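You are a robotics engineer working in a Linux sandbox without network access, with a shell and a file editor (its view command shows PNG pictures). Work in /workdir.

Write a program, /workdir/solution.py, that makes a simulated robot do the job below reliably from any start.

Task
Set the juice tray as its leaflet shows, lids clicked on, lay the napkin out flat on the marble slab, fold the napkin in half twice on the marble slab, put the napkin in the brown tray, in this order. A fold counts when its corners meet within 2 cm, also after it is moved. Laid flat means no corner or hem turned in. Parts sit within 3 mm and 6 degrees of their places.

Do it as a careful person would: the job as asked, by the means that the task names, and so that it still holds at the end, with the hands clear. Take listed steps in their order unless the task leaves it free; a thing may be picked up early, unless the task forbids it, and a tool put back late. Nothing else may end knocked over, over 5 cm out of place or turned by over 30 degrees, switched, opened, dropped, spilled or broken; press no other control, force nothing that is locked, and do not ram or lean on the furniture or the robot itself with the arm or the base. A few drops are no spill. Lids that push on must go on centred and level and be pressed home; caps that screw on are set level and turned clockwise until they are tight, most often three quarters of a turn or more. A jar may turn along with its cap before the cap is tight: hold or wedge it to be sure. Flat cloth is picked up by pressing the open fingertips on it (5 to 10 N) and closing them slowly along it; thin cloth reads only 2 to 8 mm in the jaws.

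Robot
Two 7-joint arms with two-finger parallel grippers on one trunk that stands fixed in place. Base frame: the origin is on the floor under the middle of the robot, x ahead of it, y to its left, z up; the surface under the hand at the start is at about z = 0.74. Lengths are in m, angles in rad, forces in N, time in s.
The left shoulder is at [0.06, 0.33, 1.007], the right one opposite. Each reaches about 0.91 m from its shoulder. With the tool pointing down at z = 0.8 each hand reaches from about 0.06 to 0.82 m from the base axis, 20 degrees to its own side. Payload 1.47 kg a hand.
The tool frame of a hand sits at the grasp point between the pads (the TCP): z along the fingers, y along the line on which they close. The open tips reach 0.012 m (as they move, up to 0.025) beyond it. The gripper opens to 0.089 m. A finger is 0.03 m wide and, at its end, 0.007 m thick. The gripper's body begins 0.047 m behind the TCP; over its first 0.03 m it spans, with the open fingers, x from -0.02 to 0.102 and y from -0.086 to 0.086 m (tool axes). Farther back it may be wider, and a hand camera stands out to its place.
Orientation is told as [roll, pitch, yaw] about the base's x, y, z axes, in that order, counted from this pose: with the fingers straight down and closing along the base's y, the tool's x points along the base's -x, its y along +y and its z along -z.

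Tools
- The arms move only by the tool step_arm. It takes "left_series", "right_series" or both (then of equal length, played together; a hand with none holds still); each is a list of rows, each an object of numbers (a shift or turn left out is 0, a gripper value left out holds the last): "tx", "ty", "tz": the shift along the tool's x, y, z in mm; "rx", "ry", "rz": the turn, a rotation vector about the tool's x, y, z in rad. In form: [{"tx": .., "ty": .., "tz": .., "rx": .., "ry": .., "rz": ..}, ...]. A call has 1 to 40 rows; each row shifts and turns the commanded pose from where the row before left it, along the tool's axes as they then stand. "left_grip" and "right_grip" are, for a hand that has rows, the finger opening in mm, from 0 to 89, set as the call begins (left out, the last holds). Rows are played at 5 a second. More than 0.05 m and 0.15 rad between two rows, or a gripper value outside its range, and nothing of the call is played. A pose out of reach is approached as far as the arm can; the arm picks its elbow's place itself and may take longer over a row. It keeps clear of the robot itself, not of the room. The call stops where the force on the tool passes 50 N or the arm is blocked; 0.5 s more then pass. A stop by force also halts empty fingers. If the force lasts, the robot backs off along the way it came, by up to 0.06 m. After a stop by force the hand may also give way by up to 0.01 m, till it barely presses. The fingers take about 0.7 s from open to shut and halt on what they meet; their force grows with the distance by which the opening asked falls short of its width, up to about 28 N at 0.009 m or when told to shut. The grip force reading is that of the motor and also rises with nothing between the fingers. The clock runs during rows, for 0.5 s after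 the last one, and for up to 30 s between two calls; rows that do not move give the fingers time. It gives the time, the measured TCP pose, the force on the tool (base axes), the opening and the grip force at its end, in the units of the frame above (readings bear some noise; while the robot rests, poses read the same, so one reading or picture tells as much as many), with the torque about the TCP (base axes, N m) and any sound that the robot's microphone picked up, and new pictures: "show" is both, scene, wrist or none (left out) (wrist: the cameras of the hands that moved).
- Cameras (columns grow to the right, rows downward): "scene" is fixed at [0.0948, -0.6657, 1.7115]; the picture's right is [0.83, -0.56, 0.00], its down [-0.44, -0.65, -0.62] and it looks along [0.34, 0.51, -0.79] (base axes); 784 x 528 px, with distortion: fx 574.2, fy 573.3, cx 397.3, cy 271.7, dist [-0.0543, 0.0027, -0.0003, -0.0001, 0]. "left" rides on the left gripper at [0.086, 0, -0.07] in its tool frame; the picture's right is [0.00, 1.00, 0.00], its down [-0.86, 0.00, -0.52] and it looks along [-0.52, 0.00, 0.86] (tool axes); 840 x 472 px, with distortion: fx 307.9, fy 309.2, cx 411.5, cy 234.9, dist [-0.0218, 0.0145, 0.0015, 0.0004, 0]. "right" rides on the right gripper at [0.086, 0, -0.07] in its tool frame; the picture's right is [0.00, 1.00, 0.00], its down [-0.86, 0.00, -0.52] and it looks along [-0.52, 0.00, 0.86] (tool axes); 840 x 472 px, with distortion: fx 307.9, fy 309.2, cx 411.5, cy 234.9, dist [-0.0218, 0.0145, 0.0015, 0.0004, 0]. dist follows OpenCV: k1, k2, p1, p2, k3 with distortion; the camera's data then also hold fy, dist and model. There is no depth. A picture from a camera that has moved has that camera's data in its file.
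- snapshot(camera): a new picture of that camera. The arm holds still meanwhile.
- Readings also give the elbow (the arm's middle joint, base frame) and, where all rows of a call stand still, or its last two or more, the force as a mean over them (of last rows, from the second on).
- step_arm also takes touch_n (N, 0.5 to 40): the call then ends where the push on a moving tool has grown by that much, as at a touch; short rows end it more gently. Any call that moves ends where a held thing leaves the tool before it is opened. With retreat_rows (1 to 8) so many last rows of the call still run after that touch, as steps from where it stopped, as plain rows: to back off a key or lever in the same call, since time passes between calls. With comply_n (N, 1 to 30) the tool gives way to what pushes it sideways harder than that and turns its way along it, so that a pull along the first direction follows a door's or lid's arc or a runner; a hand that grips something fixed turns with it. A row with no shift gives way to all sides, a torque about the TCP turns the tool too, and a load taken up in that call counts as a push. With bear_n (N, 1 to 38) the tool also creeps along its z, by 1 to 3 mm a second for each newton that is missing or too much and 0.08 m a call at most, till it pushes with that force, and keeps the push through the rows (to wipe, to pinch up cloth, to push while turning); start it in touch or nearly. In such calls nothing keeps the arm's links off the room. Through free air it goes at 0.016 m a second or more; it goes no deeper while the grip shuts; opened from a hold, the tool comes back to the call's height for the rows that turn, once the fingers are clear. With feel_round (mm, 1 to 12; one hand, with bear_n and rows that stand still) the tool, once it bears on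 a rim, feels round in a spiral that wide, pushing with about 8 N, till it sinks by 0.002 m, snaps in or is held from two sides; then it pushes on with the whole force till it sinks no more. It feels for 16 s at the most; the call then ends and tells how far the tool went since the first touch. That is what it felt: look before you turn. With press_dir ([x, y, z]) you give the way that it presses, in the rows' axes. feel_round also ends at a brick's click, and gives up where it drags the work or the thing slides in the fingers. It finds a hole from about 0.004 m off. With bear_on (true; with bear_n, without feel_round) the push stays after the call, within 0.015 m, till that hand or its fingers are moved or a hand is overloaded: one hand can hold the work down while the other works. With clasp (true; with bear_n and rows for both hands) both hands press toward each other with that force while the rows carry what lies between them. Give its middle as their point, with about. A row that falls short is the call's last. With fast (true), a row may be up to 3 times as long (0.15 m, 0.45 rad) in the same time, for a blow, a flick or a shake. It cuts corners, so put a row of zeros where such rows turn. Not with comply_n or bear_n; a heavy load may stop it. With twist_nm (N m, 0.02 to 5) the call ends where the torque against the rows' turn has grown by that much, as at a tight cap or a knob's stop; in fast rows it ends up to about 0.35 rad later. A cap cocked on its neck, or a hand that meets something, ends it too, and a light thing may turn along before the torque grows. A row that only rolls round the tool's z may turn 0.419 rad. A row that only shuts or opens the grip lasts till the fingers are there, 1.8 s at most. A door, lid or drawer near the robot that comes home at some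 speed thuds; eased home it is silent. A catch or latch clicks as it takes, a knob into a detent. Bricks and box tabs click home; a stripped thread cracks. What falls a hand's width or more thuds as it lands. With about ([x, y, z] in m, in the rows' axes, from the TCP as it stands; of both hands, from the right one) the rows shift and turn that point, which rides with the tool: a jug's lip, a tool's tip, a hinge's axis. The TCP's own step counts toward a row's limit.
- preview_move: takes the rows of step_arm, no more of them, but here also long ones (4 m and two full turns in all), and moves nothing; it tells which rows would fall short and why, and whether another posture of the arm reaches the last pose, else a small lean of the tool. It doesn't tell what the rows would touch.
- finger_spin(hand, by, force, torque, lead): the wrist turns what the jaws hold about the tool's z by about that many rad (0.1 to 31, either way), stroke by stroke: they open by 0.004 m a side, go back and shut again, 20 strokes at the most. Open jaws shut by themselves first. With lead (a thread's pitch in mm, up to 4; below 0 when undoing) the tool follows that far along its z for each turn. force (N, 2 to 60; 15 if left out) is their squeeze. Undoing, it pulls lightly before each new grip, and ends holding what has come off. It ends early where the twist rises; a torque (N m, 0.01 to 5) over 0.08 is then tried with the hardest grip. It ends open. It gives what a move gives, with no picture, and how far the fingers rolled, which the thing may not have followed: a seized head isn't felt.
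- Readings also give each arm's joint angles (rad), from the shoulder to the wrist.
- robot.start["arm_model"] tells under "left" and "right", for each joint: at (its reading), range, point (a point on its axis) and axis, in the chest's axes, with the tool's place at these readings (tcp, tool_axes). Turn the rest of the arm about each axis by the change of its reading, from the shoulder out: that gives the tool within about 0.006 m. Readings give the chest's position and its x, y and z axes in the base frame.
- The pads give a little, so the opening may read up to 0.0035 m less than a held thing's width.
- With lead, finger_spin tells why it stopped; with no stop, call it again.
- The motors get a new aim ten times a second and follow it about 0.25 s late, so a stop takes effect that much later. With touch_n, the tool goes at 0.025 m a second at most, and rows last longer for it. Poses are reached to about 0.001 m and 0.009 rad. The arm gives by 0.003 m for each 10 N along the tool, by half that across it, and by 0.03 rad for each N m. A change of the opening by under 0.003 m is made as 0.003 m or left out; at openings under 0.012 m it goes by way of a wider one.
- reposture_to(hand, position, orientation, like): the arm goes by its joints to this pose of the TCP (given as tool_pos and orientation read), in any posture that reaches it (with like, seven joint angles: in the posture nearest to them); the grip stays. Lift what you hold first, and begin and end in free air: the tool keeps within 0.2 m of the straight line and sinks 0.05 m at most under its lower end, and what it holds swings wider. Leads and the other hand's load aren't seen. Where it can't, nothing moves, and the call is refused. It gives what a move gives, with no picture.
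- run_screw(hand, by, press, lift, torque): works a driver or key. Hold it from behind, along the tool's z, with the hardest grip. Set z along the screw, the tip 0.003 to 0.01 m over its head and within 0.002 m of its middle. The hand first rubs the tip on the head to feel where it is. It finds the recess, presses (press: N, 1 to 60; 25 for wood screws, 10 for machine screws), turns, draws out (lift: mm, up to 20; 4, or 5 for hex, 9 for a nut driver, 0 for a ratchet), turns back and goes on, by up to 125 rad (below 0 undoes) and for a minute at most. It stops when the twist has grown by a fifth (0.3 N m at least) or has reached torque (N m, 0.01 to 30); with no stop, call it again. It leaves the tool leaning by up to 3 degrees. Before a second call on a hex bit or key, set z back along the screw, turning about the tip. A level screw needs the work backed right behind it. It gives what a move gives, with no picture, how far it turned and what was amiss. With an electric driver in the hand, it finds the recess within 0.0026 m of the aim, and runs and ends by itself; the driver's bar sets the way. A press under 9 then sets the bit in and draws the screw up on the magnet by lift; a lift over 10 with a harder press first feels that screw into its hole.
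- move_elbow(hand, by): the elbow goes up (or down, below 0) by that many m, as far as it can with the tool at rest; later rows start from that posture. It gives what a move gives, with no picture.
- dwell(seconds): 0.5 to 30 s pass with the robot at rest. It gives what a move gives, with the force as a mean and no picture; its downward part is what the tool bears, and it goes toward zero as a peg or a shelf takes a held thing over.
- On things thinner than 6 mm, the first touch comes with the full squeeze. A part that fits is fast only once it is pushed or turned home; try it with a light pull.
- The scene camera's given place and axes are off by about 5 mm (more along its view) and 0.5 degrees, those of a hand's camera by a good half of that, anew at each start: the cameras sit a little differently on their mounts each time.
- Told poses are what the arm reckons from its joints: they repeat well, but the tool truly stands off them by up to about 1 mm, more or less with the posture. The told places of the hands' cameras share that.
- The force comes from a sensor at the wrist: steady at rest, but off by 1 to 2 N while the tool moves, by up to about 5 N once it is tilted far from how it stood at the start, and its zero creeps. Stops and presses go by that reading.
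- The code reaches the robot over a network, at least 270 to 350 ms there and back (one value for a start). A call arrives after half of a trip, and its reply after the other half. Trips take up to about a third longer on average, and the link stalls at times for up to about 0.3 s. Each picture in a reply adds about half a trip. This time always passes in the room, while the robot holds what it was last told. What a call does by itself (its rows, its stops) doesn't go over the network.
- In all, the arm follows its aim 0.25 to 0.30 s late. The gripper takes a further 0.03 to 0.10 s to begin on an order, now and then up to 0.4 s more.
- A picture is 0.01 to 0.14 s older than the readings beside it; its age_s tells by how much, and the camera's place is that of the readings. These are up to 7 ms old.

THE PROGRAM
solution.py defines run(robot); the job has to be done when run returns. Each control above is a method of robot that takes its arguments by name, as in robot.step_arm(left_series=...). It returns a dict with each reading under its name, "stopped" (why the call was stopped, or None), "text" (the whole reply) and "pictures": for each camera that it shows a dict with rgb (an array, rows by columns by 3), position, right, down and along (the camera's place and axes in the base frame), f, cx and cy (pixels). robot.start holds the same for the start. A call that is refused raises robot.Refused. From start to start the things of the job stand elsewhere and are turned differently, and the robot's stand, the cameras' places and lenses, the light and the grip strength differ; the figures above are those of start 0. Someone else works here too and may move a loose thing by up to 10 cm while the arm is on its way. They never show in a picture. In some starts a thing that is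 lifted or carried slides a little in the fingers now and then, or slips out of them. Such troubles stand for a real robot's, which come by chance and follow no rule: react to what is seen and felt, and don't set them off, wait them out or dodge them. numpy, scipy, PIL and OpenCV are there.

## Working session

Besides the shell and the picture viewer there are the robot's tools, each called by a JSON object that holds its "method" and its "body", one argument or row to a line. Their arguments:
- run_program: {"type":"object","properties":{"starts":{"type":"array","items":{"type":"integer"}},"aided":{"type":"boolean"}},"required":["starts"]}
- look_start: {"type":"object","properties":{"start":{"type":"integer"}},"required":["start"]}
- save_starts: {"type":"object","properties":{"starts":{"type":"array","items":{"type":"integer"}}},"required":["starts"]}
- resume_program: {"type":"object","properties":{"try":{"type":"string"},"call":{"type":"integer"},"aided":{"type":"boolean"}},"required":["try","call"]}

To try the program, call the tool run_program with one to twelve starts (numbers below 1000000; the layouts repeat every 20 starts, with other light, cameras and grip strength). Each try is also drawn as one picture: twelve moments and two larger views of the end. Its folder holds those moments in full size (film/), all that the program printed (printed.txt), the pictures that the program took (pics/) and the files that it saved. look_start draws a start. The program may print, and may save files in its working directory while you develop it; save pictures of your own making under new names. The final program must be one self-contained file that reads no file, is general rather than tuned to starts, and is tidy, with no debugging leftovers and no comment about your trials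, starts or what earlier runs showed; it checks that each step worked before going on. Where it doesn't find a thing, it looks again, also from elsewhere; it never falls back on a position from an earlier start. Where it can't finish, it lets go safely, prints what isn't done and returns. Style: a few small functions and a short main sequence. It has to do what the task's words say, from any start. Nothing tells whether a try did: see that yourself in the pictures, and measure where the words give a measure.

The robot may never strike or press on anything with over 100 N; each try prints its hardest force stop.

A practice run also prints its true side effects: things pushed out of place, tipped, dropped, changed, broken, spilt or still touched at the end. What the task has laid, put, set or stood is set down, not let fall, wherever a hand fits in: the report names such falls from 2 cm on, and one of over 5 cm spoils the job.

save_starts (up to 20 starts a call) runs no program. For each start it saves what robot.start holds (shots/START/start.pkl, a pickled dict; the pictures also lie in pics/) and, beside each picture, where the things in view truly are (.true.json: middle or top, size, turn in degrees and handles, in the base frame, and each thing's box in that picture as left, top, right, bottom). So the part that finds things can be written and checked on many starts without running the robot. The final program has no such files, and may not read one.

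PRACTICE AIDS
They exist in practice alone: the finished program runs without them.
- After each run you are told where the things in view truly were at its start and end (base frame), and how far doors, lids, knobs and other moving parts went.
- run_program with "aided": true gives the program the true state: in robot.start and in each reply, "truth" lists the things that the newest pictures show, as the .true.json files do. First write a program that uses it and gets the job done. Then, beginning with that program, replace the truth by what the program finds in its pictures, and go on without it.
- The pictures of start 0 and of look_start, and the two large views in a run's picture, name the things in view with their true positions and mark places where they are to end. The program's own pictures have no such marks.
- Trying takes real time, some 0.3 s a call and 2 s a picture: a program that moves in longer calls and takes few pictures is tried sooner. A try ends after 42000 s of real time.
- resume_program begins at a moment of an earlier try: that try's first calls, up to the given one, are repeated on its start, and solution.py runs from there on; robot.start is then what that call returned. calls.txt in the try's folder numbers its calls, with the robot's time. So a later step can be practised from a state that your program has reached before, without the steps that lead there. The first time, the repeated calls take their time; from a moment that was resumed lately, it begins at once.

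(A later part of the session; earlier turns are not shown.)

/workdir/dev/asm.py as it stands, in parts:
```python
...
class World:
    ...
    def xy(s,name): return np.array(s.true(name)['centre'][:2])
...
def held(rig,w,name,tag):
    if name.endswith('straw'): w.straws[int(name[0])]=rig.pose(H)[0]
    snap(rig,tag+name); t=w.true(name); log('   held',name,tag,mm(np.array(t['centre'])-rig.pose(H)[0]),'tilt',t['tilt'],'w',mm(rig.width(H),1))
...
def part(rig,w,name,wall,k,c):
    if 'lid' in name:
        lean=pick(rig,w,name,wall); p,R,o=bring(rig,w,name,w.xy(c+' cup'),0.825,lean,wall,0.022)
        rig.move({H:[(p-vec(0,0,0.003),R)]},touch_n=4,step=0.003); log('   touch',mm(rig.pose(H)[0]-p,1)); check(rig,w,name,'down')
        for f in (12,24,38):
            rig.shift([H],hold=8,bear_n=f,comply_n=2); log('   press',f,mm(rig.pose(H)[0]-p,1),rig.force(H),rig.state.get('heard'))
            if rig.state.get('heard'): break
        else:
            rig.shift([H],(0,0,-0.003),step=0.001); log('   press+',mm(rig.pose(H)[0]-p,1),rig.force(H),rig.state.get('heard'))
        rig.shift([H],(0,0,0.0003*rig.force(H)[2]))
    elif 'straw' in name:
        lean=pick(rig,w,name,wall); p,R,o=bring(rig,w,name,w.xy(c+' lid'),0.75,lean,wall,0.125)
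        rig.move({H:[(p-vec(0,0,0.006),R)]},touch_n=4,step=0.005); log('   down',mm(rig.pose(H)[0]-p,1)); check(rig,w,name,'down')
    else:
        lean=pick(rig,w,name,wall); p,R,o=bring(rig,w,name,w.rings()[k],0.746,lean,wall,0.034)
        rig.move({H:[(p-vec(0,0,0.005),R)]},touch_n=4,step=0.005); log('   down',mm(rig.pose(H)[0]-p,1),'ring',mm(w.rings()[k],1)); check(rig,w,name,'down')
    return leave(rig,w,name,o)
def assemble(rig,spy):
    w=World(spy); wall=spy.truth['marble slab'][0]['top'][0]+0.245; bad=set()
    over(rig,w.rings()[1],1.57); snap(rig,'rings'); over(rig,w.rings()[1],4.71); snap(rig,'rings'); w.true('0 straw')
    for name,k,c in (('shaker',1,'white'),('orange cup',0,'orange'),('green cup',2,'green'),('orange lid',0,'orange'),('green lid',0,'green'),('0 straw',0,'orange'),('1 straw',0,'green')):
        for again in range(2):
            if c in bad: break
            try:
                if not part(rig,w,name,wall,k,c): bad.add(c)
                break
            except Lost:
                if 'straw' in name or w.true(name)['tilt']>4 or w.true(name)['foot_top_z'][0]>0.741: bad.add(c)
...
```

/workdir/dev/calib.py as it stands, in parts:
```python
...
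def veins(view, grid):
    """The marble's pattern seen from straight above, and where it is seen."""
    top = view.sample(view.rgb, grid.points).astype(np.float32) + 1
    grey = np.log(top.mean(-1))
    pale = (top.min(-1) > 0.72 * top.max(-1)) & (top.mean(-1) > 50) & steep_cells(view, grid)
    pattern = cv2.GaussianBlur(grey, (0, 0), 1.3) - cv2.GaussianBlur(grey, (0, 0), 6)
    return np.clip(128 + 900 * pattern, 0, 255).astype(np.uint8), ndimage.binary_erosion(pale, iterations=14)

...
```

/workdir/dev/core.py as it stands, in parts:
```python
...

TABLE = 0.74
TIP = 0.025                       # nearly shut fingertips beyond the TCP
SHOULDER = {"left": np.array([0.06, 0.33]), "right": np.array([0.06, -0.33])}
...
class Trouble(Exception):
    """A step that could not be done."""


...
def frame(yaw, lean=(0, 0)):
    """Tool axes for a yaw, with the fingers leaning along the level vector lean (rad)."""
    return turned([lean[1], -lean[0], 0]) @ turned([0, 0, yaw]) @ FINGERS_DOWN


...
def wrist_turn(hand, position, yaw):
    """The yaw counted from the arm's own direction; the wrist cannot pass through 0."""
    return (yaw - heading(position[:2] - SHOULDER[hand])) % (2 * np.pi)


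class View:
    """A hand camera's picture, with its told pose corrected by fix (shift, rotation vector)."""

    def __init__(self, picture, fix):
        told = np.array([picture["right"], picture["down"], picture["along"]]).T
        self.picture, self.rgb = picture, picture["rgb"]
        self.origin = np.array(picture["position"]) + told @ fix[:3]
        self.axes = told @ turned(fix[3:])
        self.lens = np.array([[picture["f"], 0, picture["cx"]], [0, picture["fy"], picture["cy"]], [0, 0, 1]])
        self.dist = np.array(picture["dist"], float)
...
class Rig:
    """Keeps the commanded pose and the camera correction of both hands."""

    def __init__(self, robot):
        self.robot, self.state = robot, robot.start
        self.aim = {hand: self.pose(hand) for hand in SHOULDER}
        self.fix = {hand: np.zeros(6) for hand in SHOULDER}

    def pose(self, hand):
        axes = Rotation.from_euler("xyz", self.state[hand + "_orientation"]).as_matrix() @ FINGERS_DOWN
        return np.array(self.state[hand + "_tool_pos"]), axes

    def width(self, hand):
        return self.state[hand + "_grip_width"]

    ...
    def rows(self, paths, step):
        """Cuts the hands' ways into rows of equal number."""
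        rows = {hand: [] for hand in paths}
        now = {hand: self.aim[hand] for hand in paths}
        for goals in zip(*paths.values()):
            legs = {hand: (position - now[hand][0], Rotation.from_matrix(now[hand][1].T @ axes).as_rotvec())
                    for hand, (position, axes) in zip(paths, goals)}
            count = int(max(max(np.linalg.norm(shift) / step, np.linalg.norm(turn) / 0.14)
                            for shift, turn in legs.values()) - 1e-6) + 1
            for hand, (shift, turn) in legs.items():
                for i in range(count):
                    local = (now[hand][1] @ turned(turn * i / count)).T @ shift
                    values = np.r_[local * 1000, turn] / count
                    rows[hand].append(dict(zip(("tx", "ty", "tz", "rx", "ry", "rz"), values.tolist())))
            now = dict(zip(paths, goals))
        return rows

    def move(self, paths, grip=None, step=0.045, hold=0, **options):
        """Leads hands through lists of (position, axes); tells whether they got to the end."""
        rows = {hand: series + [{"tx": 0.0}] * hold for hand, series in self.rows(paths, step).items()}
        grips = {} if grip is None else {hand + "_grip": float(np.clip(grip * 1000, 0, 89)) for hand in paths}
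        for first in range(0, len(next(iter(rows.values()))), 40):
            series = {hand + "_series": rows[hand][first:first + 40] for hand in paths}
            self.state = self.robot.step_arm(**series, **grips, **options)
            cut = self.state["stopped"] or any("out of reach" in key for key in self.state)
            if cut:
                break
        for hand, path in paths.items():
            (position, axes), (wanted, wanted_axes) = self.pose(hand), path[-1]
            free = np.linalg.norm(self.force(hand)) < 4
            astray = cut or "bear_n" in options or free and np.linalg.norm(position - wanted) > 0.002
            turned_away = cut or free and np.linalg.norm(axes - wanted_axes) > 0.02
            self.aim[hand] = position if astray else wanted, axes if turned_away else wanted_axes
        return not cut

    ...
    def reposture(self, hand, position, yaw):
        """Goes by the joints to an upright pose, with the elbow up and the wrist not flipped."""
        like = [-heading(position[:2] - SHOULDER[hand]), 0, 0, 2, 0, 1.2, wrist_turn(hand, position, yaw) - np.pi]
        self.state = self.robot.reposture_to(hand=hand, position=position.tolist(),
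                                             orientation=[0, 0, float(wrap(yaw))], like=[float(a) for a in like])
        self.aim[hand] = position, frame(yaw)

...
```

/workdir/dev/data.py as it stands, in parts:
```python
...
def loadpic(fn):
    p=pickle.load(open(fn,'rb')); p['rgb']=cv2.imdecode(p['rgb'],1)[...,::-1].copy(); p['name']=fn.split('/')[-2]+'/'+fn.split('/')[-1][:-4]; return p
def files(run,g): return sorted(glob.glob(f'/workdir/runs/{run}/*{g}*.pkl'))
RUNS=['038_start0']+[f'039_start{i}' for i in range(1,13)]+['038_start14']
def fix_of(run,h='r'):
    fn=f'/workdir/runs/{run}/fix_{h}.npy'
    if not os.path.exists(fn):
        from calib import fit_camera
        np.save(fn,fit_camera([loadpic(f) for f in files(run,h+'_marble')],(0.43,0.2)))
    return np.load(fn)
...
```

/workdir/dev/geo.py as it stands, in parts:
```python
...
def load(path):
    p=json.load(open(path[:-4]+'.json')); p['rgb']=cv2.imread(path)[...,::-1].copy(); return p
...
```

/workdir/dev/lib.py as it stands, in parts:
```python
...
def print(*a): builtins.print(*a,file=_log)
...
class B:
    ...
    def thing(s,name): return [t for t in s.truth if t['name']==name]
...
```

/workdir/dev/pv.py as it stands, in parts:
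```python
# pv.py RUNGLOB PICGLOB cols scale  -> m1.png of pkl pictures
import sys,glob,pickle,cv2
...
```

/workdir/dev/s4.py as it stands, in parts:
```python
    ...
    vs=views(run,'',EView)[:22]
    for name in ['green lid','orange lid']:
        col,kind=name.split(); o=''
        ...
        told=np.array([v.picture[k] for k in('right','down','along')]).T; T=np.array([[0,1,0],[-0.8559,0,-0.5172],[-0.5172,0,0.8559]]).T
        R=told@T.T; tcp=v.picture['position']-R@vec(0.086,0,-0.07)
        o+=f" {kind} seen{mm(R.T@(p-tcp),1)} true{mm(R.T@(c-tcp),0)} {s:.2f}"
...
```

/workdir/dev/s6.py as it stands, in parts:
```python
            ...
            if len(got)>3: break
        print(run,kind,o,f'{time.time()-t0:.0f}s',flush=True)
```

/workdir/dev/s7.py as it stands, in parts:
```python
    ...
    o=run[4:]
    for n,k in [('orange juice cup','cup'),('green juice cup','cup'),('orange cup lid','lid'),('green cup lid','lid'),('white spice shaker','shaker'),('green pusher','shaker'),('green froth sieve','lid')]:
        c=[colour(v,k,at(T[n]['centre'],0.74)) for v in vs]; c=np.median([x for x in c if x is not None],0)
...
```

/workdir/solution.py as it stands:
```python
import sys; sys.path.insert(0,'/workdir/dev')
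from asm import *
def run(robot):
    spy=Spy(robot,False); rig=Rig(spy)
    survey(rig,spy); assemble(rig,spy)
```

View /workdir/dev/m1.png

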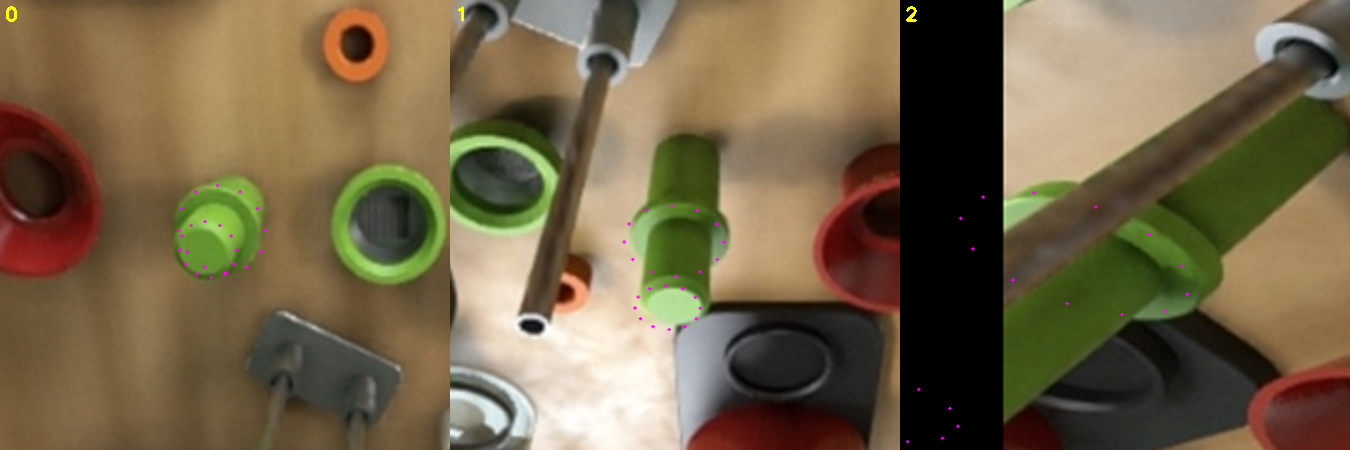

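```bash
mkdir -p /workdir/src; cd /workdir/src; cat > a_core.py <<'E'
"""Sets the juice tray, then lays the napkin flat, folds it twice and puts it in the tray."""
from dataclasses import dataclass
from functools import cached_property

import cv2
import numpy as np
from scipy import ndimage
from scipy.optimize import least_squares
from scipy.spatial.transform import Rotation

TABLE = 0.74
TIP = 0.025                       # nearly shut fingertips beyond the TCP
OPEN = 0.089
SHOULDER = {"left": np.array([0.06, 0.33]), "right": np.array([0.06, -0.33])}
FINGERS_DOWN = np.diag([-1.0, 1.0, -1.0])
UP = np.array([0.0, 0.0, 1.0])


class Trouble(Exception):
    """A step that could not be done."""


class Slipped(Exception):
    """The fingers have lost what they should hold."""


# ---------------------------------------------------------------- geometry

def vec(*values):
    return np.array(values, float)


def at(xy, z):
    return vec(xy[0], xy[1], z)


def unit(v):
    return v / (np.linalg.norm(v, axis=-1, keepdims=True) + 1e-12)


def apart(a, b):
    return np.linalg.norm((a - b)[..., :2], axis=-1)


def heading(v):
    return np.arctan2(v[1], v[0])


def towards(angle):
    return vec(np.cos(angle), np.sin(angle))


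def turned(rotvec):
    return Rotation.from_rotvec(rotvec).as_matrix()


def turn_between(first, second):
    return Rotation.from_matrix(first.T @ second).as_rotvec()


def frame(yaw, lean=(0, 0)):
    """Tool axes for a yaw, with the fingers leaning along the level vector lean (rad)."""
    return turned([lean[1], -lean[0], 0]) @ turned(yaw * UP) @ FINGERS_DOWN


def yaw_and_lean(axes):
    lean = unit(axes[:2, 2]) * np.arctan2(np.linalg.norm(axes[:2, 2]), -axes[2, 2])
    return heading(-(turned([-lean[1], lean[0], 0]) @ axes)[:, 0]), lean


def bearing(hand, position):
    return heading(position[:2] - SHOULDER[hand])


def wrist_turn(hand, position, yaw):
    """The yaw counted from the arm's own direction; the wrist cannot pass through 0."""
    return (yaw - bearing(hand, position)) % (2 * np.pi)


def tipped(tip, axes):
    """The pose that puts the fingertips at tip."""
    return tip - TIP * axes[:, 2], axes


def reaching(hand, tip, yaw, lean=(0, 0)):
    """The pose that puts the fingertips at tip, leaning out or in as far as the arm needs."""
    out = unit(tip[:2] - SHOULDER[hand])
    for extra in sorted(np.arange(-0.5, 1.0, 0.025), key=abs):
        axes = frame(yaw, np.array(lean) + extra * out)
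        wrist = tip - 0.289 * axes[:, 2] - at(SHOULDER[hand], 1.007)
        if np.linalg.norm(wrist) < 0.69 and np.linalg.norm(wrist[:2]) > 0.232:
            break
    return tipped(tip, axes)


def lattice(low, high, step, z):
    """Points of a level rectangle; rows run along x and columns along y."""
    x, y = np.meshgrid(np.arange(low[0], high[0], step), np.arange(low[1], high[1], step), indexing="ij")
    return np.stack([x, y, np.full_like(x, z)], -1)


def lookup(points, pixels):
    """The points of a lattice at pixels (column, row) of a picture drawn on it."""
    return points[0, 0] + np.asarray(pixels, float) @ (np.array([points[0, 1], points[1, 0]]) - points[0, 0])


# ---------------------------------------------------------------- the robot

class Rig:
    """Keeps the commanded pose and the camera correction of both hands."""

    def __init__(self, robot):
        self.robot, self.state = robot, robot.start
        self.aim = {hand: self.pose(hand) for hand in SHOULDER}
        self.fix = {hand: np.zeros(6) for hand in SHOULDER}

    def pose(self, hand):
        axes = Rotation.from_euler("xyz", self.state[hand + "_orientation"]).as_matrix() @ FINGERS_DOWN
        return np.array(self.state[hand + "_tool_pos"]), axes

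    def width(self, hand):
        return self.state[hand + "_grip_width"]

    def force(self, hand):
        return np.array(self.state[hand + "_force"])

    def rows(self, paths, step):
        """Cuts the hands' ways into rows of equal number."""
        rows = {hand: [] for hand in paths}
        now = {hand: self.aim[hand] for hand in paths}
        for goals in zip(*paths.values()):
            legs = {hand: (position - now[hand][0], turn_between(now[hand][1], axes))
                    for hand, (position, axes) in zip(paths, goals)}
            count = 1 + int(max(max(np.linalg.norm(shift) / step, np.linalg.norm(turn) / 0.14)
                                for shift, turn in legs.values()))
            for hand, (shift, turn) in legs.items():
                for i in range(count):
                    values = np.r_[1000 * shift @ now[hand][1] @ turned(turn * i / count), turn] / count
                    rows[hand].append(dict(zip(("tx", "ty", "tz", "rx", "ry", "rz"), values.tolist())))
            now = dict(zip(paths, goals))
        return rows

    def move(self, paths, grip=None, step=0.045, hold=0, **options):
        """Leads hands through lists of (position, axes); tells whether they got to the end."""
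        rows = {hand: series + [{"tx": 0.0}] * hold for hand, series in self.rows(paths, step).items()}
        grips = {} if grip is None else {hand + "_grip": 1000 * float(min(grip, OPEN)) for hand in paths}
        for first in range(0, len(next(iter(rows.values()))), 40):
            series = {hand + "_series": rows[hand][first:first + 40] for hand in paths}
            self.state = self.robot.step_arm(**series, **grips, **options)
            cut = self.state["stopped"] or any("out of reach" in key for key in self.state)
            if cut:
                break
        for hand, path in paths.items():
            self.track(hand, *path[-1], cut, "bear_n" in options)
        return not cut

    def track(self, hand, position, axes, cut, crept):
        """Draws the aim toward the readings: wholly after a stop, gently in free air, not under load."""
        shift, turn = self.pose(hand)[0] - position, turn_between(axes, self.pose(hand)[1])
        free = np.linalg.norm(self.force(hand)) < 4
        follow = 1 if cut or crept or free and np.linalg.norm(shift) > 0.003 else 0.3 * free
        swing = 1 if cut or free and np.linalg.norm(turn) > 0.02 else 0.3 * free
        self.aim[hand] = position + follow * shift, axes @ turned(swing * turn)

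    def shift(self, hands, by=(0, 0, 0), **options):
        return self.move({hand: [(self.aim[hand][0] + by, self.aim[hand][1])] for hand in hands}, **options)

    def rise(self, hand, z, **options):
        return self.shift([hand], max(z - self.aim[hand][0][2], 0) * UP, **options)

    def go(self, hand, pose, **options):
        """Goes straight to a pose, turning the wrist the way round that its joint allows."""
        ends = []
        for position, axes in (self.aim[hand], pose):
            yaw, lean = yaw_and_lean(axes)
            ends.append(np.r_[position, wrist_turn(hand, position, yaw), lean])
        way = [(p[:3], frame(bearing(hand, p) + p[3], p[4:])) for p in np.linspace(*ends, 5)[1:]]
        return self.move({hand: way}, **options)

    def reposture(self, hand, position, turn):
        """Goes by the joints to an upright pose, with the elbow up and the wrist not flipped."""
        yaw = heading(towards(bearing(hand, position) + turn))
        like = vec(-bearing(hand, position), 0, 0, 2, 0, 1.2, turn - np.pi)
        self.state = self.robot.reposture_to(hand=hand, position=position.tolist(),
                                             orientation=[0, 0, float(yaw)], like=like.tolist())
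        self.aim[hand] = position, frame(yaw)

    def park(self, hand):
        self.rise(hand, 0.98)
        self.reposture(hand, at(SHOULDER[hand] * (1, 1.6) + (0.27, 0), 1.02), np.pi)

    def look(self, hand, pose=None):
        if pose is not None:
            self.go(hand, pose)
        return View(self.robot.snapshot(camera=hand)["pictures"][hand], self.fix[hand])
E
cat > b_see.py <<'E'
# ---------------------------------------------------------------- seeing

class View:
    """A hand camera's picture, with its told pose corrected by fix (shift, rotation vector)."""

    def __init__(self, picture, fix):
        told = np.array([picture["right"], picture["down"], picture["along"]]).T
        self.picture, self.rgb = picture, picture["rgb"]
        self.origin = np.array(picture["position"]) + told @ fix[:3]
        self.axes = told @ turned(fix[3:])
        self.lens = np.array([[picture["f"], 0, picture["cx"]], [0, picture["fy"], picture["cy"]], [0, 0, 1]])
        self.dist = np.array(picture["dist"], float)

    def pixels(self, points):
        x, y, depth = np.moveaxis((points - self.origin) @ self.axes, -1, 0).astype(np.float32)
        x, y = x / np.maximum(depth, 1e-3), y / np.maximum(depth, 1e-3)
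        k1, k2, p1, p2, k3 = self.dist.tolist()
        (fx, _, cx), (_, fy, cy) = self.lens[:2].tolist()
        r2 = np.minimum(x * x + y * y, 4)
        gain = 1 + r2 * (k1 + r2 * (k2 + r2 * k3)) + 2 * p1 * y + 2 * p2 * x
        return np.stack([(x * gain + p2 * r2) * fx + cx, (y * gain + p1 * r2) * fy + cy], -1)

    def shows(self, pixels, rows=1.0):
        height, width = self.rgb.shape[:2]
        return ((pixels > 2) & (pixels < (width - 3, rows * height - 3))).all(-1)

    def on_table(self, pixels):
        flat = cv2.undistortPoints(np.array(pixels, float).reshape(-1, 1, 2), self.lens, self.dist)[:, 0]
        rays = np.c_[flat, np.ones(len(flat))] @ self.axes.T
        return self.origin[:2] + rays[:, :2] * ((TABLE - self.origin[2]) / rays[:, 2:])

    def colours(self, points):
        """The colours at a table of points, and which of them lie in the picture above the fingers."""
        pixels = self.pixels(points)
        return cv2.remap(self.rgb, pixels, None, cv2.INTER_LINEAR) + 1.0, self.shows(pixels, 0.6)

    @cached_property
    def edges(self):
        """For each pixel, how clear an edge lies there, as a vector at twice the angle of its normal."""
        smooth = cv2.GaussianBlur(np.log(self.rgb.astype(np.float32) + 25), (0, 0), 0.8)
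        gx, gy = (cv2.Sobel(smooth, -1, *order, scale=0.125) for order in ((1, 0), (0, 1)))
        energy = (gx * gx + gy * gy).sum(-1)
        doubled = np.dstack([(gx * gx - gy * gy).sum(-1), 2 * (gx * gy).sum(-1)])
        return doubled / (0.6 * energy + 1.2 * cv2.GaussianBlur(energy, (0, 0), 3) + 4e-4)[..., None]

    def posed(self, shape, bases, axis=UP, front=None):
        """A shape's strokes at each of the bases; a round thing turns its front to the camera."""
        side = unit(np.cross(axis, self.origin - bases if front is None else front))
        frames = np.stack(np.broadcast_arrays(np.cross(side, axis), side, axis), -2)
        return (shape.reshape(-1, 3) @ frames + bases[:, None]).reshape(len(bases), -1, 2, 3)

    def match(self, shape, bases, **pose):
        """For each base, how well the picture's edges follow the shape, and how much of it is in view."""
        ends = self.pixels(self.posed(shape, bases, **pose))
        middle, run = (ends[:, :, 0] + ends[:, :, 1]) / 2, ends[:, :, 1] - ends[:, :, 0]
        edge, x, y = cv2.remap(self.edges, middle, None, cv2.INTER_LINEAR), run[..., 0], run[..., 1]
        along = (edge[..., 0] * (y * y - x * x) - edge[..., 1] * 2 * x * y) / (x * x + y * y + 1e-6)
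        return along.mean(1), self.shows(middle).mean(1)


def line(start, end, count):
    """Short strokes, as pairs of points, spread from start to end."""
    knots = np.linspace(start, end, count + 1)
    return np.stack([0.6 * knots[:-1] + 0.4 * knots[1:], 0.4 * knots[:-1] + 0.6 * knots[1:]], 1)


def wound(strokes):
    """Strokes in m from strokes given as radius (mm), height (mm) and angle from the front."""
    radius, height, angle = np.moveaxis(strokes, -1, 0)
    return np.stack([radius * np.cos(angle), radius * np.sin(angle), height], -1) / 1000


def circle(radius, height, count, span=np.pi):
    return wound(line((radius, height, -span), (radius, height, span), count))


def arc(radius, height, count):
    return circle(radius, height, count, 1.25)


def flanks(low, high, count):
    return np.concatenate([wound(line((*low, angle), (*high, angle), count)) for angle in (-1.45, 1.45)])


def scan(views, shape, points, **pose):
    """The points of a lattice where a shape fits the views best, each with its score, the best first."""
    total = seen = 0
    for view in views:
        fit, shown = np.array([view.match(shape, row, **pose) for row in points]).swapaxes(0, 1)
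        total, seen = total + ndimage.maximum_filter(fit, 3), seen + shown
    total = ndimage.uniform_filter(total / np.maximum(seen, min(len(views), 2)), 2)
    peaks = total == ndimage.maximum_filter(total, 15)
    return sorted(zip(total[peaks], points[peaks]), key=lambda peak: -peak[0])[:8]


def refine(views, shape, base, reach, **pose):
    """The best fit of a shape within reach of base, and its score."""
    for half, step in ((reach, 0.0007), (0.001, 0.0002)):
        points = lattice(base - half, base + half, step, base[2]).reshape(-1, 3)
        fit, seen = np.sum([view.match(shape, points, **pose) for view in views], 0)
        scores = fit / np.maximum(seen, 1)
        base = points[scores.argmax()]
    return base, scores.max()


def veins(view, points):
    """The marble's pattern seen from straight above, and where it is seen."""
    top, seen = view.colours(points)
    steep = apart(points, view.origin) < 1.15 * (view.origin[2] - TABLE)
    pale = (top.min(-1) > 0.72 * top.max(-1)) & (top.mean(-1) > 50) & seen & steep
    grey = np.log(top.mean(-1))
    pattern = cv2.GaussianBlur(grey, (0, 0), 1.3) - cv2.GaussianBlur(grey, (0, 0), 6)
    return np.clip(128 + 900 * pattern, 0, 255).astype(np.uint8), ndimage.binary_erosion(pale, iterations=14)


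def same_spots(views, points):
    """Spots of the marble that two views share: the views' numbers and the pixels in each."""
    maps = [veins(view, points) for view in views]
    for i, j in zip(*np.triu_indices(len(views), 1)):
        (first, seen), (second, also) = maps[i], maps[j]
        spots = cv2.goodFeaturesToTrack(first, 120, 0.03, 9, mask=(seen & also).astype(np.uint8), blockSize=11)
        if spots is not None:
            found = cv2.calcOpticalFlowPyrLK(first, second, spots, None, winSize=(31, 31), maxLevel=2)[0]
            back = cv2.calcOpticalFlowPyrLK(second, first, found, None, winSize=(31, 31), maxLevel=2)[0]
            good = np.linalg.norm(back - spots, axis=-1) < 0.5
            if good.any():
                yield i, j, views[i].pixels(lookup(points, spots[good])), views[j].pixels(lookup(points, found[good]))


def fit_mount(pictures, centre):
    """The correction of a camera's mount that makes its pictures of the marble agree."""
    def misfit(fix, pairs):
        views = [View(picture, fix) for picture in pictures]
        gaps = [(views[i].on_table(a) - views[j].on_table(b)).ravel() for i, j, a, b in pairs]
        return 1000 * np.concatenate(gaps + [fix * np.repeat([0.15, 0.09], 3)])

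    fix, points = np.zeros(6), lattice(centre - 0.22, centre + 0.22, 0.001, TABLE)
    for _ in range(3):
        pairs = list(same_spots([View(picture, fix) for picture in pictures], points))
        fix = least_squares(misfit, fix, args=(pairs,), loss="soft_l1", f_scale=0.4, x_scale=0.003).x
    log('   mount', mm(fix, 1), 'n', sum(len(p[2]) for p in pairs), 'res', round(np.median(np.abs(misfit(fix, pairs))), 2))  #D
    return fix


def calibrate(rig, hand, centre):
    """Corrects a hand's camera by turning it over the marble; gives the corrected views."""
    rig.reposture(hand, at(centre, 1.0), 2.1)
    rig.shift([hand], grip=OPEN)
    tag('marble')  #D
    pictures = [rig.look(hand, (at(centre, z), frame(bearing(hand, centre) + turn))).picture
                for z, turn in ((1.0, 2.1), (1.0, 4.2), (0.92, 5.2), (0.92, 3.1), (0.92, 1.0))]
    rig.fix[hand] = fit_mount(pictures, centre)
    rig.park(hand)
    return [View(picture, rig.fix[hand]) for picture in pictures]


def find_slab(rig):
    """Corrects both hand cameras and gives the middle of the marble slab."""
    corners = vec(0.165, 0.17, 0) * [(1, 1, 0), (1, -1, 0), (-1, -1, 0), (-1, 1, 0)]
    outline = np.concatenate([line(corners[i - 1], corners[i], 12) for i in range(4)])
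    for centre in (vec(0.42, 0.17), vec(0.38, 0.06), vec(0.34, 0.24)):
        views = calibrate(rig, "left", centre) + calibrate(rig, "right", centre)
        found = scan(views, outline, lattice(centre - 0.16, centre + 0.18, 0.003, TABLE), front=vec(1, 0, 0))
        log('   slab', [(round(s, 2), mm(p)) for s, p in found[:2]])  #D
        if found[0][0] > 0.3:
            return refine(views, outline, found[0][1], 0.004, front=vec(1, 0, 0))[0][:2]
    raise Trouble("the marble slab was not found")
E
cat > c_tray.py <<'E'
# ---------------------------------------------------------------- finding the tray's parts

@dataclass(eq=False)
class Kind:
    """A round thing: its edges, where its colour is read, its size and how it is held."""
    edges: np.ndarray
    skin: np.ndarray
    radius: float
    height: float
    foot: float = TABLE           # the level on which it stands at first
    grip: float = 0.0             # fingertips above its base
    opening: float = 0.0
    sink: float = 0.0             # from clear above its place down into it


TRAY_FLOOR = 0.746
RING_SPACING = 0.0655
SHAKER = Kind(np.r_[circle(10, 54, 16), arc(14.5, 41, 8), arc(15, 49, 8), arc(14.5, 0, 8), flanks((14.5, 5), (14.5, 38), 4)],
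              np.r_[arc(14.5, 15, 4), arc(14.5, 30, 4)], 0.015, 0.054, grip=0.032, opening=0.055, sink=0.036)
CUP = Kind(np.r_[circle(27, 85, 20), circle(23.5, 85, 20), arc(22.5, 0, 8), flanks((23, 10), (26.5, 75), 5)],
           np.r_[arc(25, 40, 8), circle(25.3, 85, 8), circle(22, 70, 8)], 0.027, 0.085, grip=0.055, opening=0.08, sink=0.036)
LID = Kind(np.r_[circle(29, 14, 24), arc(29, 6, 8), circle(11, 28, 14), arc(11, 14, 6), circle(4.75, 26, 10)],
           np.r_[circle(20, 14, 12), arc(11, 21, 4)], 0.029, 0.028, grip=0.0155, opening=0.045, sink=0.022)
STRAW = Kind(np.r_[circle(3, 145, 14), circle(4, 145, 6), flanks((4, 50), (4, 135), 6)],
             arc(4, 90, 4), 0.004, 0.145, foot=0.748, grip=0.117, opening=0.032, sink=0.125)
BEAKER = Kind(np.r_[circle(27, 55, 16), circle(24, 55, 16), flanks((24, 5), (27, 50), 3)], arc(25, 30, 6), 0.027, 0.055)
PUSHER = Kind(np.r_[circle(10.5, 82, 12), circle(20, 50, 14), flanks((13, 55), (13, 78), 3)], circle(7, 82, 6), 0.02, 0.082)
WIDE_RING = Kind(np.r_[circle(29, 13, 20), circle(24.5, 11, 20)], circle(27, 13, 8), 0.029, 0.014, foot=TRAY_FLOOR)
SMALL_RING = Kind(np.r_[circle(20, 12, 16), circle(16, 8, 16)], circle(18, 13, 8), 0.02, 0.014, foot=TRAY_FLOOR)

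ORANGE, GREEN, WHITE = vec(0.58, -1.1), vec(-0.45, -0.85), vec(0.17, -0.27)    # log of red and of blue over green
LOOSE = {"shaker": (SHAKER, WHITE), "orange cup": (CUP, ORANGE), "green cup": (CUP, GREEN),
         "orange lid": (LID, ORANGE), "green lid": (LID, GREEN), "first straw": (STRAW, None),
         "second straw": (STRAW, None), "beaker": (BEAKER, None), "pusher": (PUSHER, None)}
THINGS = {**LOOSE, "near ring": (WIDE_RING, None), "middle ring": (SMALL_RING, None), "far ring": (WIDE_RING, None)}

# The leaflet: each part, what it goes into or onto, and the level of its base there.
LEAFLET = (("shaker", "middle ring", TRAY_FLOOR), ("orange cup", "near ring", TRAY_FLOOR),
           ("green cup", "far ring", TRAY_FLOOR), ("orange lid", "orange cup", 0.825),
           ("green lid", "green cup", 0.825), ("first straw", "orange lid", 0.75), ("second straw", "green lid", 0.75))


def off_colour(views, name, base, **pose):
    """How far the colour of what is seen at base lies from that of the named thing."""
    kind, tint = THINGS[name]
    samples = [view.colours(view.posed(kind.skin, base[None], **pose)[:, :, 0]) for view in views]
    samples = np.concatenate([colours[seen] for colours, seen in samples])
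    if tint is None or not len(samples):
        return 0.0
    red, green, blue = np.log(np.median(samples, 0))
    return np.hypot(red - green - tint[0], 0.5 * (blue - green - tint[1]))


class Scene:
    """Where the tray's parts and their neighbours stand, as the right hand's camera has seen them."""

    def __init__(self, rig, slab):
        self.rig, self.slab, self.places, self.set, self.surveys = rig, slab, {}, [], 0

    def overview(self):
        """Views along the table, from other sides each time."""
        swing = (0, 0.6, -0.6)[self.surveys % 3]
        self.surveys += 1
        self.rig.rise("right", 1.0)
        self.rig.reposture("right", at(self.slab + (0, -0.2), 1.05), 4.4)
        tag('survey')  #D
        return [self.rig.look("right", reaching("right", at(self.slab + (0, y), 1.03), yaw + swing))
                for y, yaw in ((-0.18, 4.71), (-0.45, 4.71), (-0.64, 1.57), (-0.38, 1.57))]

    def survey(self):
        """Finds the rings and all that has not been set yet."""
        views, area = self.overview(), (self.slab + (-0.2, -0.78), self.slab + (0.28, -0.08))
        peaks = {}
        for name, (kind, _) in LOOSE.items():
            if name not in self.set:
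                self.places.pop(name, None)
        for name, (kind, _) in LOOSE.items():
            if name in self.set:
                continue
            if kind not in peaks:
                peaks[kind] = scan(views, kind.edges, lattice(*area, 0.002, kind.foot))
            free = [(score - 0.25 * off_colour(views, name, base), base) for score, base in peaks[kind]
                    if all(apart(base, self.places[other]) > 0.02 for other in LOOSE if other in self.places)]
            score, base = max(free, key=lambda peak: peak[0], default=(0, None))
            log('   survey', name, round(score, 2), mm(base), err(name, base), np.round(sorted([f[0] for f in free])[-3:-1], 2))  #D
            if score > 0.27:
                self.places[name] = base
        rings = scan(views, WIDE_RING.edges, lattice(*area, 0.002, TRAY_FLOOR))
        pairs = [(first + second, near, far) for first, near in rings for second, far in rings
                 if abs(apart(near, far) - 2 * RING_SPACING) < 0.008 and far[0] - near[0] > 0.1]
        score, near, far = max(pairs, key=lambda pair: pair[0], default=(0, None, None))
        log('   rings', round(score, 2), near, far)  #D
        if score > 0.7:
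            self.places.update({"near ring": near, "middle ring": (near + far) / 2, "far ring": far})

    def sight(self, name, view, base, reach):
        """The place of a thing that the view shows upright within reach of base, or None."""
        found, score = refine([view], THINGS[name][0].edges, base, reach)
        log('   sight', name, round(score, 2), round(off_colour([view], name, found), 2), mm(found - base, 1), err(name, found))  #D
        return found if score - 0.15 * off_colour([view], name, found) > 0.33 else None

    def measure(self, name, base, yaw):
        """Looks at a thing from straight above; gives its place, or None if it is not there."""
        self.rig.rise("right", 0.94)
        tag('over' + name)  #D
        view = self.rig.look("right", reaching("right", at(base[:2] + 0.055 * towards(yaw), 0.92), yaw))
        return self.sight(name, view, base, 0.012)

    def locate(self, name, choose_yaw):
        """A thing's exact place and the yaw from which it was seen; searches anew where it is missing."""
        for _ in range(4):
            if name in self.places:
                yaw = choose_yaw(self.places[name])
                found = self.measure(name, self.places[name], yaw)
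                if found is not None:
                    self.places[name] = found
                    return found, yaw
            self.survey()
        raise Trouble(f"the {name} was not found standing")

    def obstacles(self, but):
        return [(self.places[name], kind.radius, self.places[name][2] + kind.height)
                for name, (kind, _) in LOOSE.items() if name != but and name in self.places]

    def room(self, name, tip, yaw):
        """The hand's distance from other things and from the leaflet, as boxes stacked over its fingertips."""
        half = LOOSE[name][0].opening / 2
        forward, across, gaps = -towards(yaw), towards(yaw + np.pi / 2), [0.035]
        for back, front, wide, rise in ((-0.017, 0.017, half + 0.012, 0), (-0.02, 0.02, half + 0.042, 0.03),
                                        (-0.02, 0.102, 0.086, 0.07), (-0.042, 0.11, 0.086, 0.1)):
            for base, radius, top in self.obstacles(name):
                x, y = (base - tip)[:2] @ forward, (base - tip)[:2] @ across
                if top + 0.006 > tip[2] + rise:
                    gaps.append(np.hypot(max(back - x, x - front, 0), max(abs(y) - wide, 0)) - radius)
            farthest = tip[0] + max(back * forward[0], front * forward[0]) + wide * abs(across[0])
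            gaps.append(self.slab[0] + 0.245 + 0.7 * (tip[2] + rise - TABLE) - farthest)
        return min(gaps)

    def best_yaw(self, name, base):
        """The yaw that leaves the most room to hold the named part at base."""
        tip, (position, axes) = base + LOOSE[name][0].grip * UP, self.rig.aim["right"]
        now, out = wrist_turn("right", position, yaw_and_lean(axes)[0]), bearing("right", base)
        turns = [np.pi] if apart(base[:2], SHOULDER["right"]) < 0.232 else np.arange(0.6, 5.75, 0.13)
        return out + max(turns, key=lambda turn: self.room(name, tip, out + turn) - 0.001 * abs(turn - now))


# ---------------------------------------------------------------- setting the tray

def keep_hold(rig, hand, least):
    if rig.width(hand) < least:
        raise Slipped


def pick(scene, name):
    """Grips a standing part; gives the place of its base and the tool's yaw."""
    rig, kind = scene.rig, LOOSE[name][0]
    for _ in range(4):
        base, yaw = scene.locate(name, lambda place: scene.best_yaw(name, place))
        position, axes = reaching("right", base + kind.grip * UP, yaw)
        position += 0.015 * abs(axes[2, 0]) * UP
        over = position + (kind.height - kind.grip + 0.012) * UP
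        rig.go("right", (at(over, max(over[2], 0.94)), axes), grip=kind.opening)
        rig.move({"right": [(over, axes)]})
        tag('near' + name)  #D
        if scene.sight(name, rig.look("right"), base, 0.005) is not None:
            rig.move({"right": [(position, axes)]}, touch_n=6)
            rig.shift(["right"], grip=0, hold=2)
            log('   gripped', name, mm(rig.width("right"), 1), mm(rig.pose("right")[0] - position, 1), 'room', mm(scene.room(name, base + kind.grip * UP, yaw)))  #D
            return base, yaw
    raise Trouble(f"the {name} could not be gripped")


def carry(scene, name, base, goal, turn):
    """Carries a part, as low as is safe, till it hangs over its goal; gives the pose that seats it."""
    rig, kind = scene.rig, LOOSE[name][0]
    start, axes = rig.pose("right")
    spin, hang = turned(turn * UP), start[2] - base[2]
    seat = goal + spin @ (start - base), spin @ axes
    level = max(goal[2] + kind.sink, 0.81 if kind is STRAW else 0.782) + hang
    for place, radius, top in scene.obstacles(name):
        gap = apart(np.linspace(base, goal, 30), place).min() - radius
        level = max(level, top + (0.02 + hang if gap < kind.radius + 0.012 else 0.005 if gap < 0.075 else
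                                  -0.035 if gap < 0.14 else -1))
    for pose in ((at(start, level), axes), (at(seat[0], level), seat[1]), (seat[0] + kind.sink * UP, seat[1])):
        keep_hold(rig, "right", 0.004)
        rig.go("right", pose, step=0.025)
    keep_hold(rig, "right", 0.004)
    return seat


def lower_in(rig, seat):
    """Lowers a part into its seat, feeling for it where it lands on the rim; gives the height that is left."""
    def height():
        return rig.pose("right")[0][2] - seat[0][2]

    for _ in range(3):
        rig.shift(["right"], (seat[0][2] - 0.005 - rig.aim["right"][0][2]) * UP, touch_n=4, step=0.005)
        keep_hold(rig, "right", 0.004)
        touched = height()
        log('   down', mm(rig.pose("right")[0] - seat[0], 1), rig.force("right"))  #D
        if touched < 0.0045:
            break
        rig.shift(["right"], hold=2, bear_n=8, feel_round=5)
        log('   felt', mm(rig.pose("right")[0] - seat[0], 1), rig.state['text'][:0])  #D
        if height() > touched - 0.004:
            break
    return height()


def click_on(rig):
    """Presses a lid ever harder; tells whether it snapped home."""
    for press in ({"bear_n": 12, "comply_n": 2}, {"bear_n": 24, "comply_n": 2}, {"bear_n": 38, "comply_n": 2},
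                  {"bear_n": 38, "feel_round": 4}):
        if "snap" in str(rig.state.get("heard")):
            break
        rig.shift(["right"], hold=8, **press)
    snapped = "snap" in str(rig.state.get("heard"))
    rig.shift(["right"], 0.0003 * rig.force("right")[2] * UP)
    return snapped


def set_part(scene, name, onto, level):
    """Puts one part in its place and checks that it sits there."""
    rig, kind = scene.rig, LOOSE[name][0]
    for _ in range(5):
        target, yaw = scene.locate(onto, lambda place: scene.best_yaw(name, at(place, level)))
        goal = at(target, level)
        goal += offset(name)  #D
        try:
            base, first_yaw = pick(scene, name)
            seat = carry(scene, name, base, goal, yaw - first_yaw)
            if lower_in(rig, seat) > 0.025:
                put_back(scene, name, base, goal, first_yaw - yaw)
                continue
            home = kind is not LID or click_on(rig)
        except Slipped:
            log('   SLIPPED', name, mm(rig.pose("right")[0]))  #D
            rig.rise("right", 0.96, grip=kind.opening)
            scene.survey()
            continue
        rig.shift(["right"], grip=rig.width("right") + 0.02, hold=1)
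        found = scene.measure(name, goal, yaw)
        scene.places[name] = goal if found is None else found
        log('   SET', name, home, None if found is None else mm(found - target, 1), truth(name, goal))  #D
        if home and found is not None and apart(found, target) < (0.006 if kind is STRAW else 0.0035):
            scene.set.append(name)
            return
    raise Trouble(f"the {name} does not sit in its place")


def put_back(scene, name, base, goal, turn):
    """Returns a part that has not gone into its place."""
    rig = scene.rig
    lower_in(rig, carry(scene, name, at(goal, rig.pose("right")[0][2] - TIP - LOOSE[name][0].grip), base, turn))
    rig.shift(["right"], grip=rig.width("right") + 0.02, hold=1)


def set_tray(scene):
    for name, onto, level in LEAFLET:
        set_part(scene, name, onto, level)
    scene.rig.park("right")
E
cat > z_main.py <<'E'
def run(robot):
    robot = spy_on(robot)  #D
    rig = Rig(robot)
    scene = Scene(rig, find_slab(rig))
    log('SLAB', mm(scene.slab), truth('marble slab'))  #D
    set_tray(scene)
E
cat > hooks.py <<'E'
# dev hooks, pasted before the sources in a dev build
import sys; sys.path.insert(0,'/workdir/dev')
import time, os, pickle, builtins, traceback
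np.set_printoptions(precision=3,suppress=True,linewidth=200,legacy='1.25')
_log=None
def log(*a):
    global _log
    if _log is None: _log=open('log.txt','a',buffering=1)
    builtins.print(*a,file=_log)
def mm(v,d=0):
    if v is None: return 'None'
    v=np.round(np.array(v,float)*1000,d)
    return str((v.astype(int) if d==0 else v).tolist()).replace(' ','')
def variant(t):
    k=0
    while True:
        try: os.mkdir(f'/tmp/var_{t}_{k}'); log('VARIANT',k); return k
        except FileExistsError: k+=1
SPY=None
class Spy:
    def __init__(s,robot):
        s.r=robot; s.start=robot.start; s.Refused=robot.Refused; s.n=0; s.t0=time.time(); s.truth={}; s.keep(robot.start); s.tag=''; s.np=0; s.all=open('calls.log','a',buffering=1)
    def keep(s,st):
        if st.get('truth'):
            for n in {t['name'] for t in st['truth']}: s.truth[n]=[t for t in st['truth'] if t['name']==n]
    def __getattr__(s,name):
        f=getattr(s.r,name)
        def call(**kw):
            try: st=f(**kw)
            except s.Refused as e: log('REFUSED',name,str(e)[:200]); raise
            s.n+=1; s.keep(st)
            if name=='snapshot':
                s.np+=1; p=st['pictures'][kw['camera']]; fn=f"p{s.np:03d}_{kw['camera'][0]}_{s.tag}"
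                pickle.dump({**p,'rgb':cv2.imencode('.jpg',p['rgb'][...,::-1],[1,97])[1],'truth':st.get('truth')},open(fn+'.pkl','wb'))
                builtins.print(f'[{s.n}] pic',fn,file=s.all)
            elif 'time' in st:
                hs=[h for h in ('left','right') if h+'_series' in kw or kw.get('hand')==h]
                o=f"[{s.n}] t={st['time']:.0f} "+(name+' ' if name!='step_arm' else '')+' '.join(f"{k}={v}" for k,v in kw.items() if not k.endswith('_series') and not k.endswith('_grip') and k not in('like','position','orientation','hand'))
                for h in hs:
                    j=st[h+'_joint angles']
                    o+=f" |{h[0]} {mm(st[h+'_tool_pos'])} F{np.round(st[h+'_force'],1).tolist()} w{st[h+'_grip_width']*1000:.1f} g{st[h+'_grasp_force']:.0f}"+(f" FLIP{np.round(j,1).tolist()}" if j[5]<0.1 or abs(j[4])>1.5 or abs(j[2])>2.5 else '')
                ex={k:v for k,v in st.items() if k not in ('text','truth','pictures','time','stopped') and not k.startswith(('left_','right_','chest','left joints','right joints','stopped in'))}
                o+=f" {(st['stopped'] or '')[:130]} {str(ex)[:160] if ex else ''} W{time.time()-s.t0:.0f}"
                builtins.print(o,file=s.all)
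                if (ex and ex!={'heard':'snap'}) or (st['stopped'] and 'touch_n' not in kw) or 'FLIP' in o: log(o)
            return st
        return call
def spy_on(robot):
    global SPY
    SPY=Spy(robot); return SPY
def tag(t):
    if SPY: SPY.tag=t.replace(' ','')
_N={'shaker':'white spice shaker','orange cup':'orange juice cup','green cup':'green juice cup','orange lid':'orange cup lid','green lid':'green cup lid','first straw':'steel straw','second straw':'steel straw','beaker':'black pulp beaker','pusher':'green pusher'}
def _t(name,near):
    ts=SPY.truth.get(_N.get(name,name),[]) if SPY else []
    if not ts: return None
    return ts[0] if near is None else min(ts,key=lambda t:np.linalg.norm(np.array(t['centre'][:2])-near[:2]))
def err(name,base):
    t=_t(name,base); return '' if t is None or base is None else 'err'+mm(base[:2]-t['centre'][:2])
def truth(name,near=None):
    t=_t(name,near); return '' if t is None else f"true{mm(t.get('centre',t.get('top')))} t{t.get('tilt','')}"
OFFSET={}
def offset(name): return OFFSET.pop(name,0)
E
cat > build.py <<'E'
# build.py dev [extra main file] | final
import sys,glob,re
mode=sys.argv[1]; fs=sorted(glob.glob('/workdir/src/[a-z]_*.py'))
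src='\n\n\n'.join(open(f).read().strip('\n') for f in fs)+'\n'
if mode=='final':
    src='\n'.join(l for l in src.split('\n') if not l.rstrip().endswith('#D'))
else:
    src=src.replace('\nTABLE = 0.74','\n'+open('/workdir/src/hooks.py').read()+'\nTABLE = 0.74',1)
    if len(sys.argv)>2: src+='\n\n'+open(sys.argv[2]).read()
open('/workdir/dev/sol.py','w').write(src)
if mode!='lib': open('/workdir/solution.py','w').write(src)
compile(src,'solution.py','exec'); print('built',mode,len(src.split('\n')),'lines')
E
python build.py dev; cd ../dev; cat > o1.py <<'E'
import data,sys,time
from data import loadpic,files,fix_of,RUNS
from sol import *
import sol
sol.log=print
class R:
    def __init__(s,vs): s.vs=iter(vs)
    def rise(s,*a): pass
    def reposture(s,*a): pass
    def look(s,*a): return next(s.vs)
for run in sys.argv[1:]:
    vs=[View(loadpic(f),fix_of(run)) for f in files(run,'survey')]
    class S: truth={}
    for v in vs:
        for n in {t['name'] for t in v.picture['truth']}: S.truth[n]=[t for t in v.picture['truth'] if t['name']==n]
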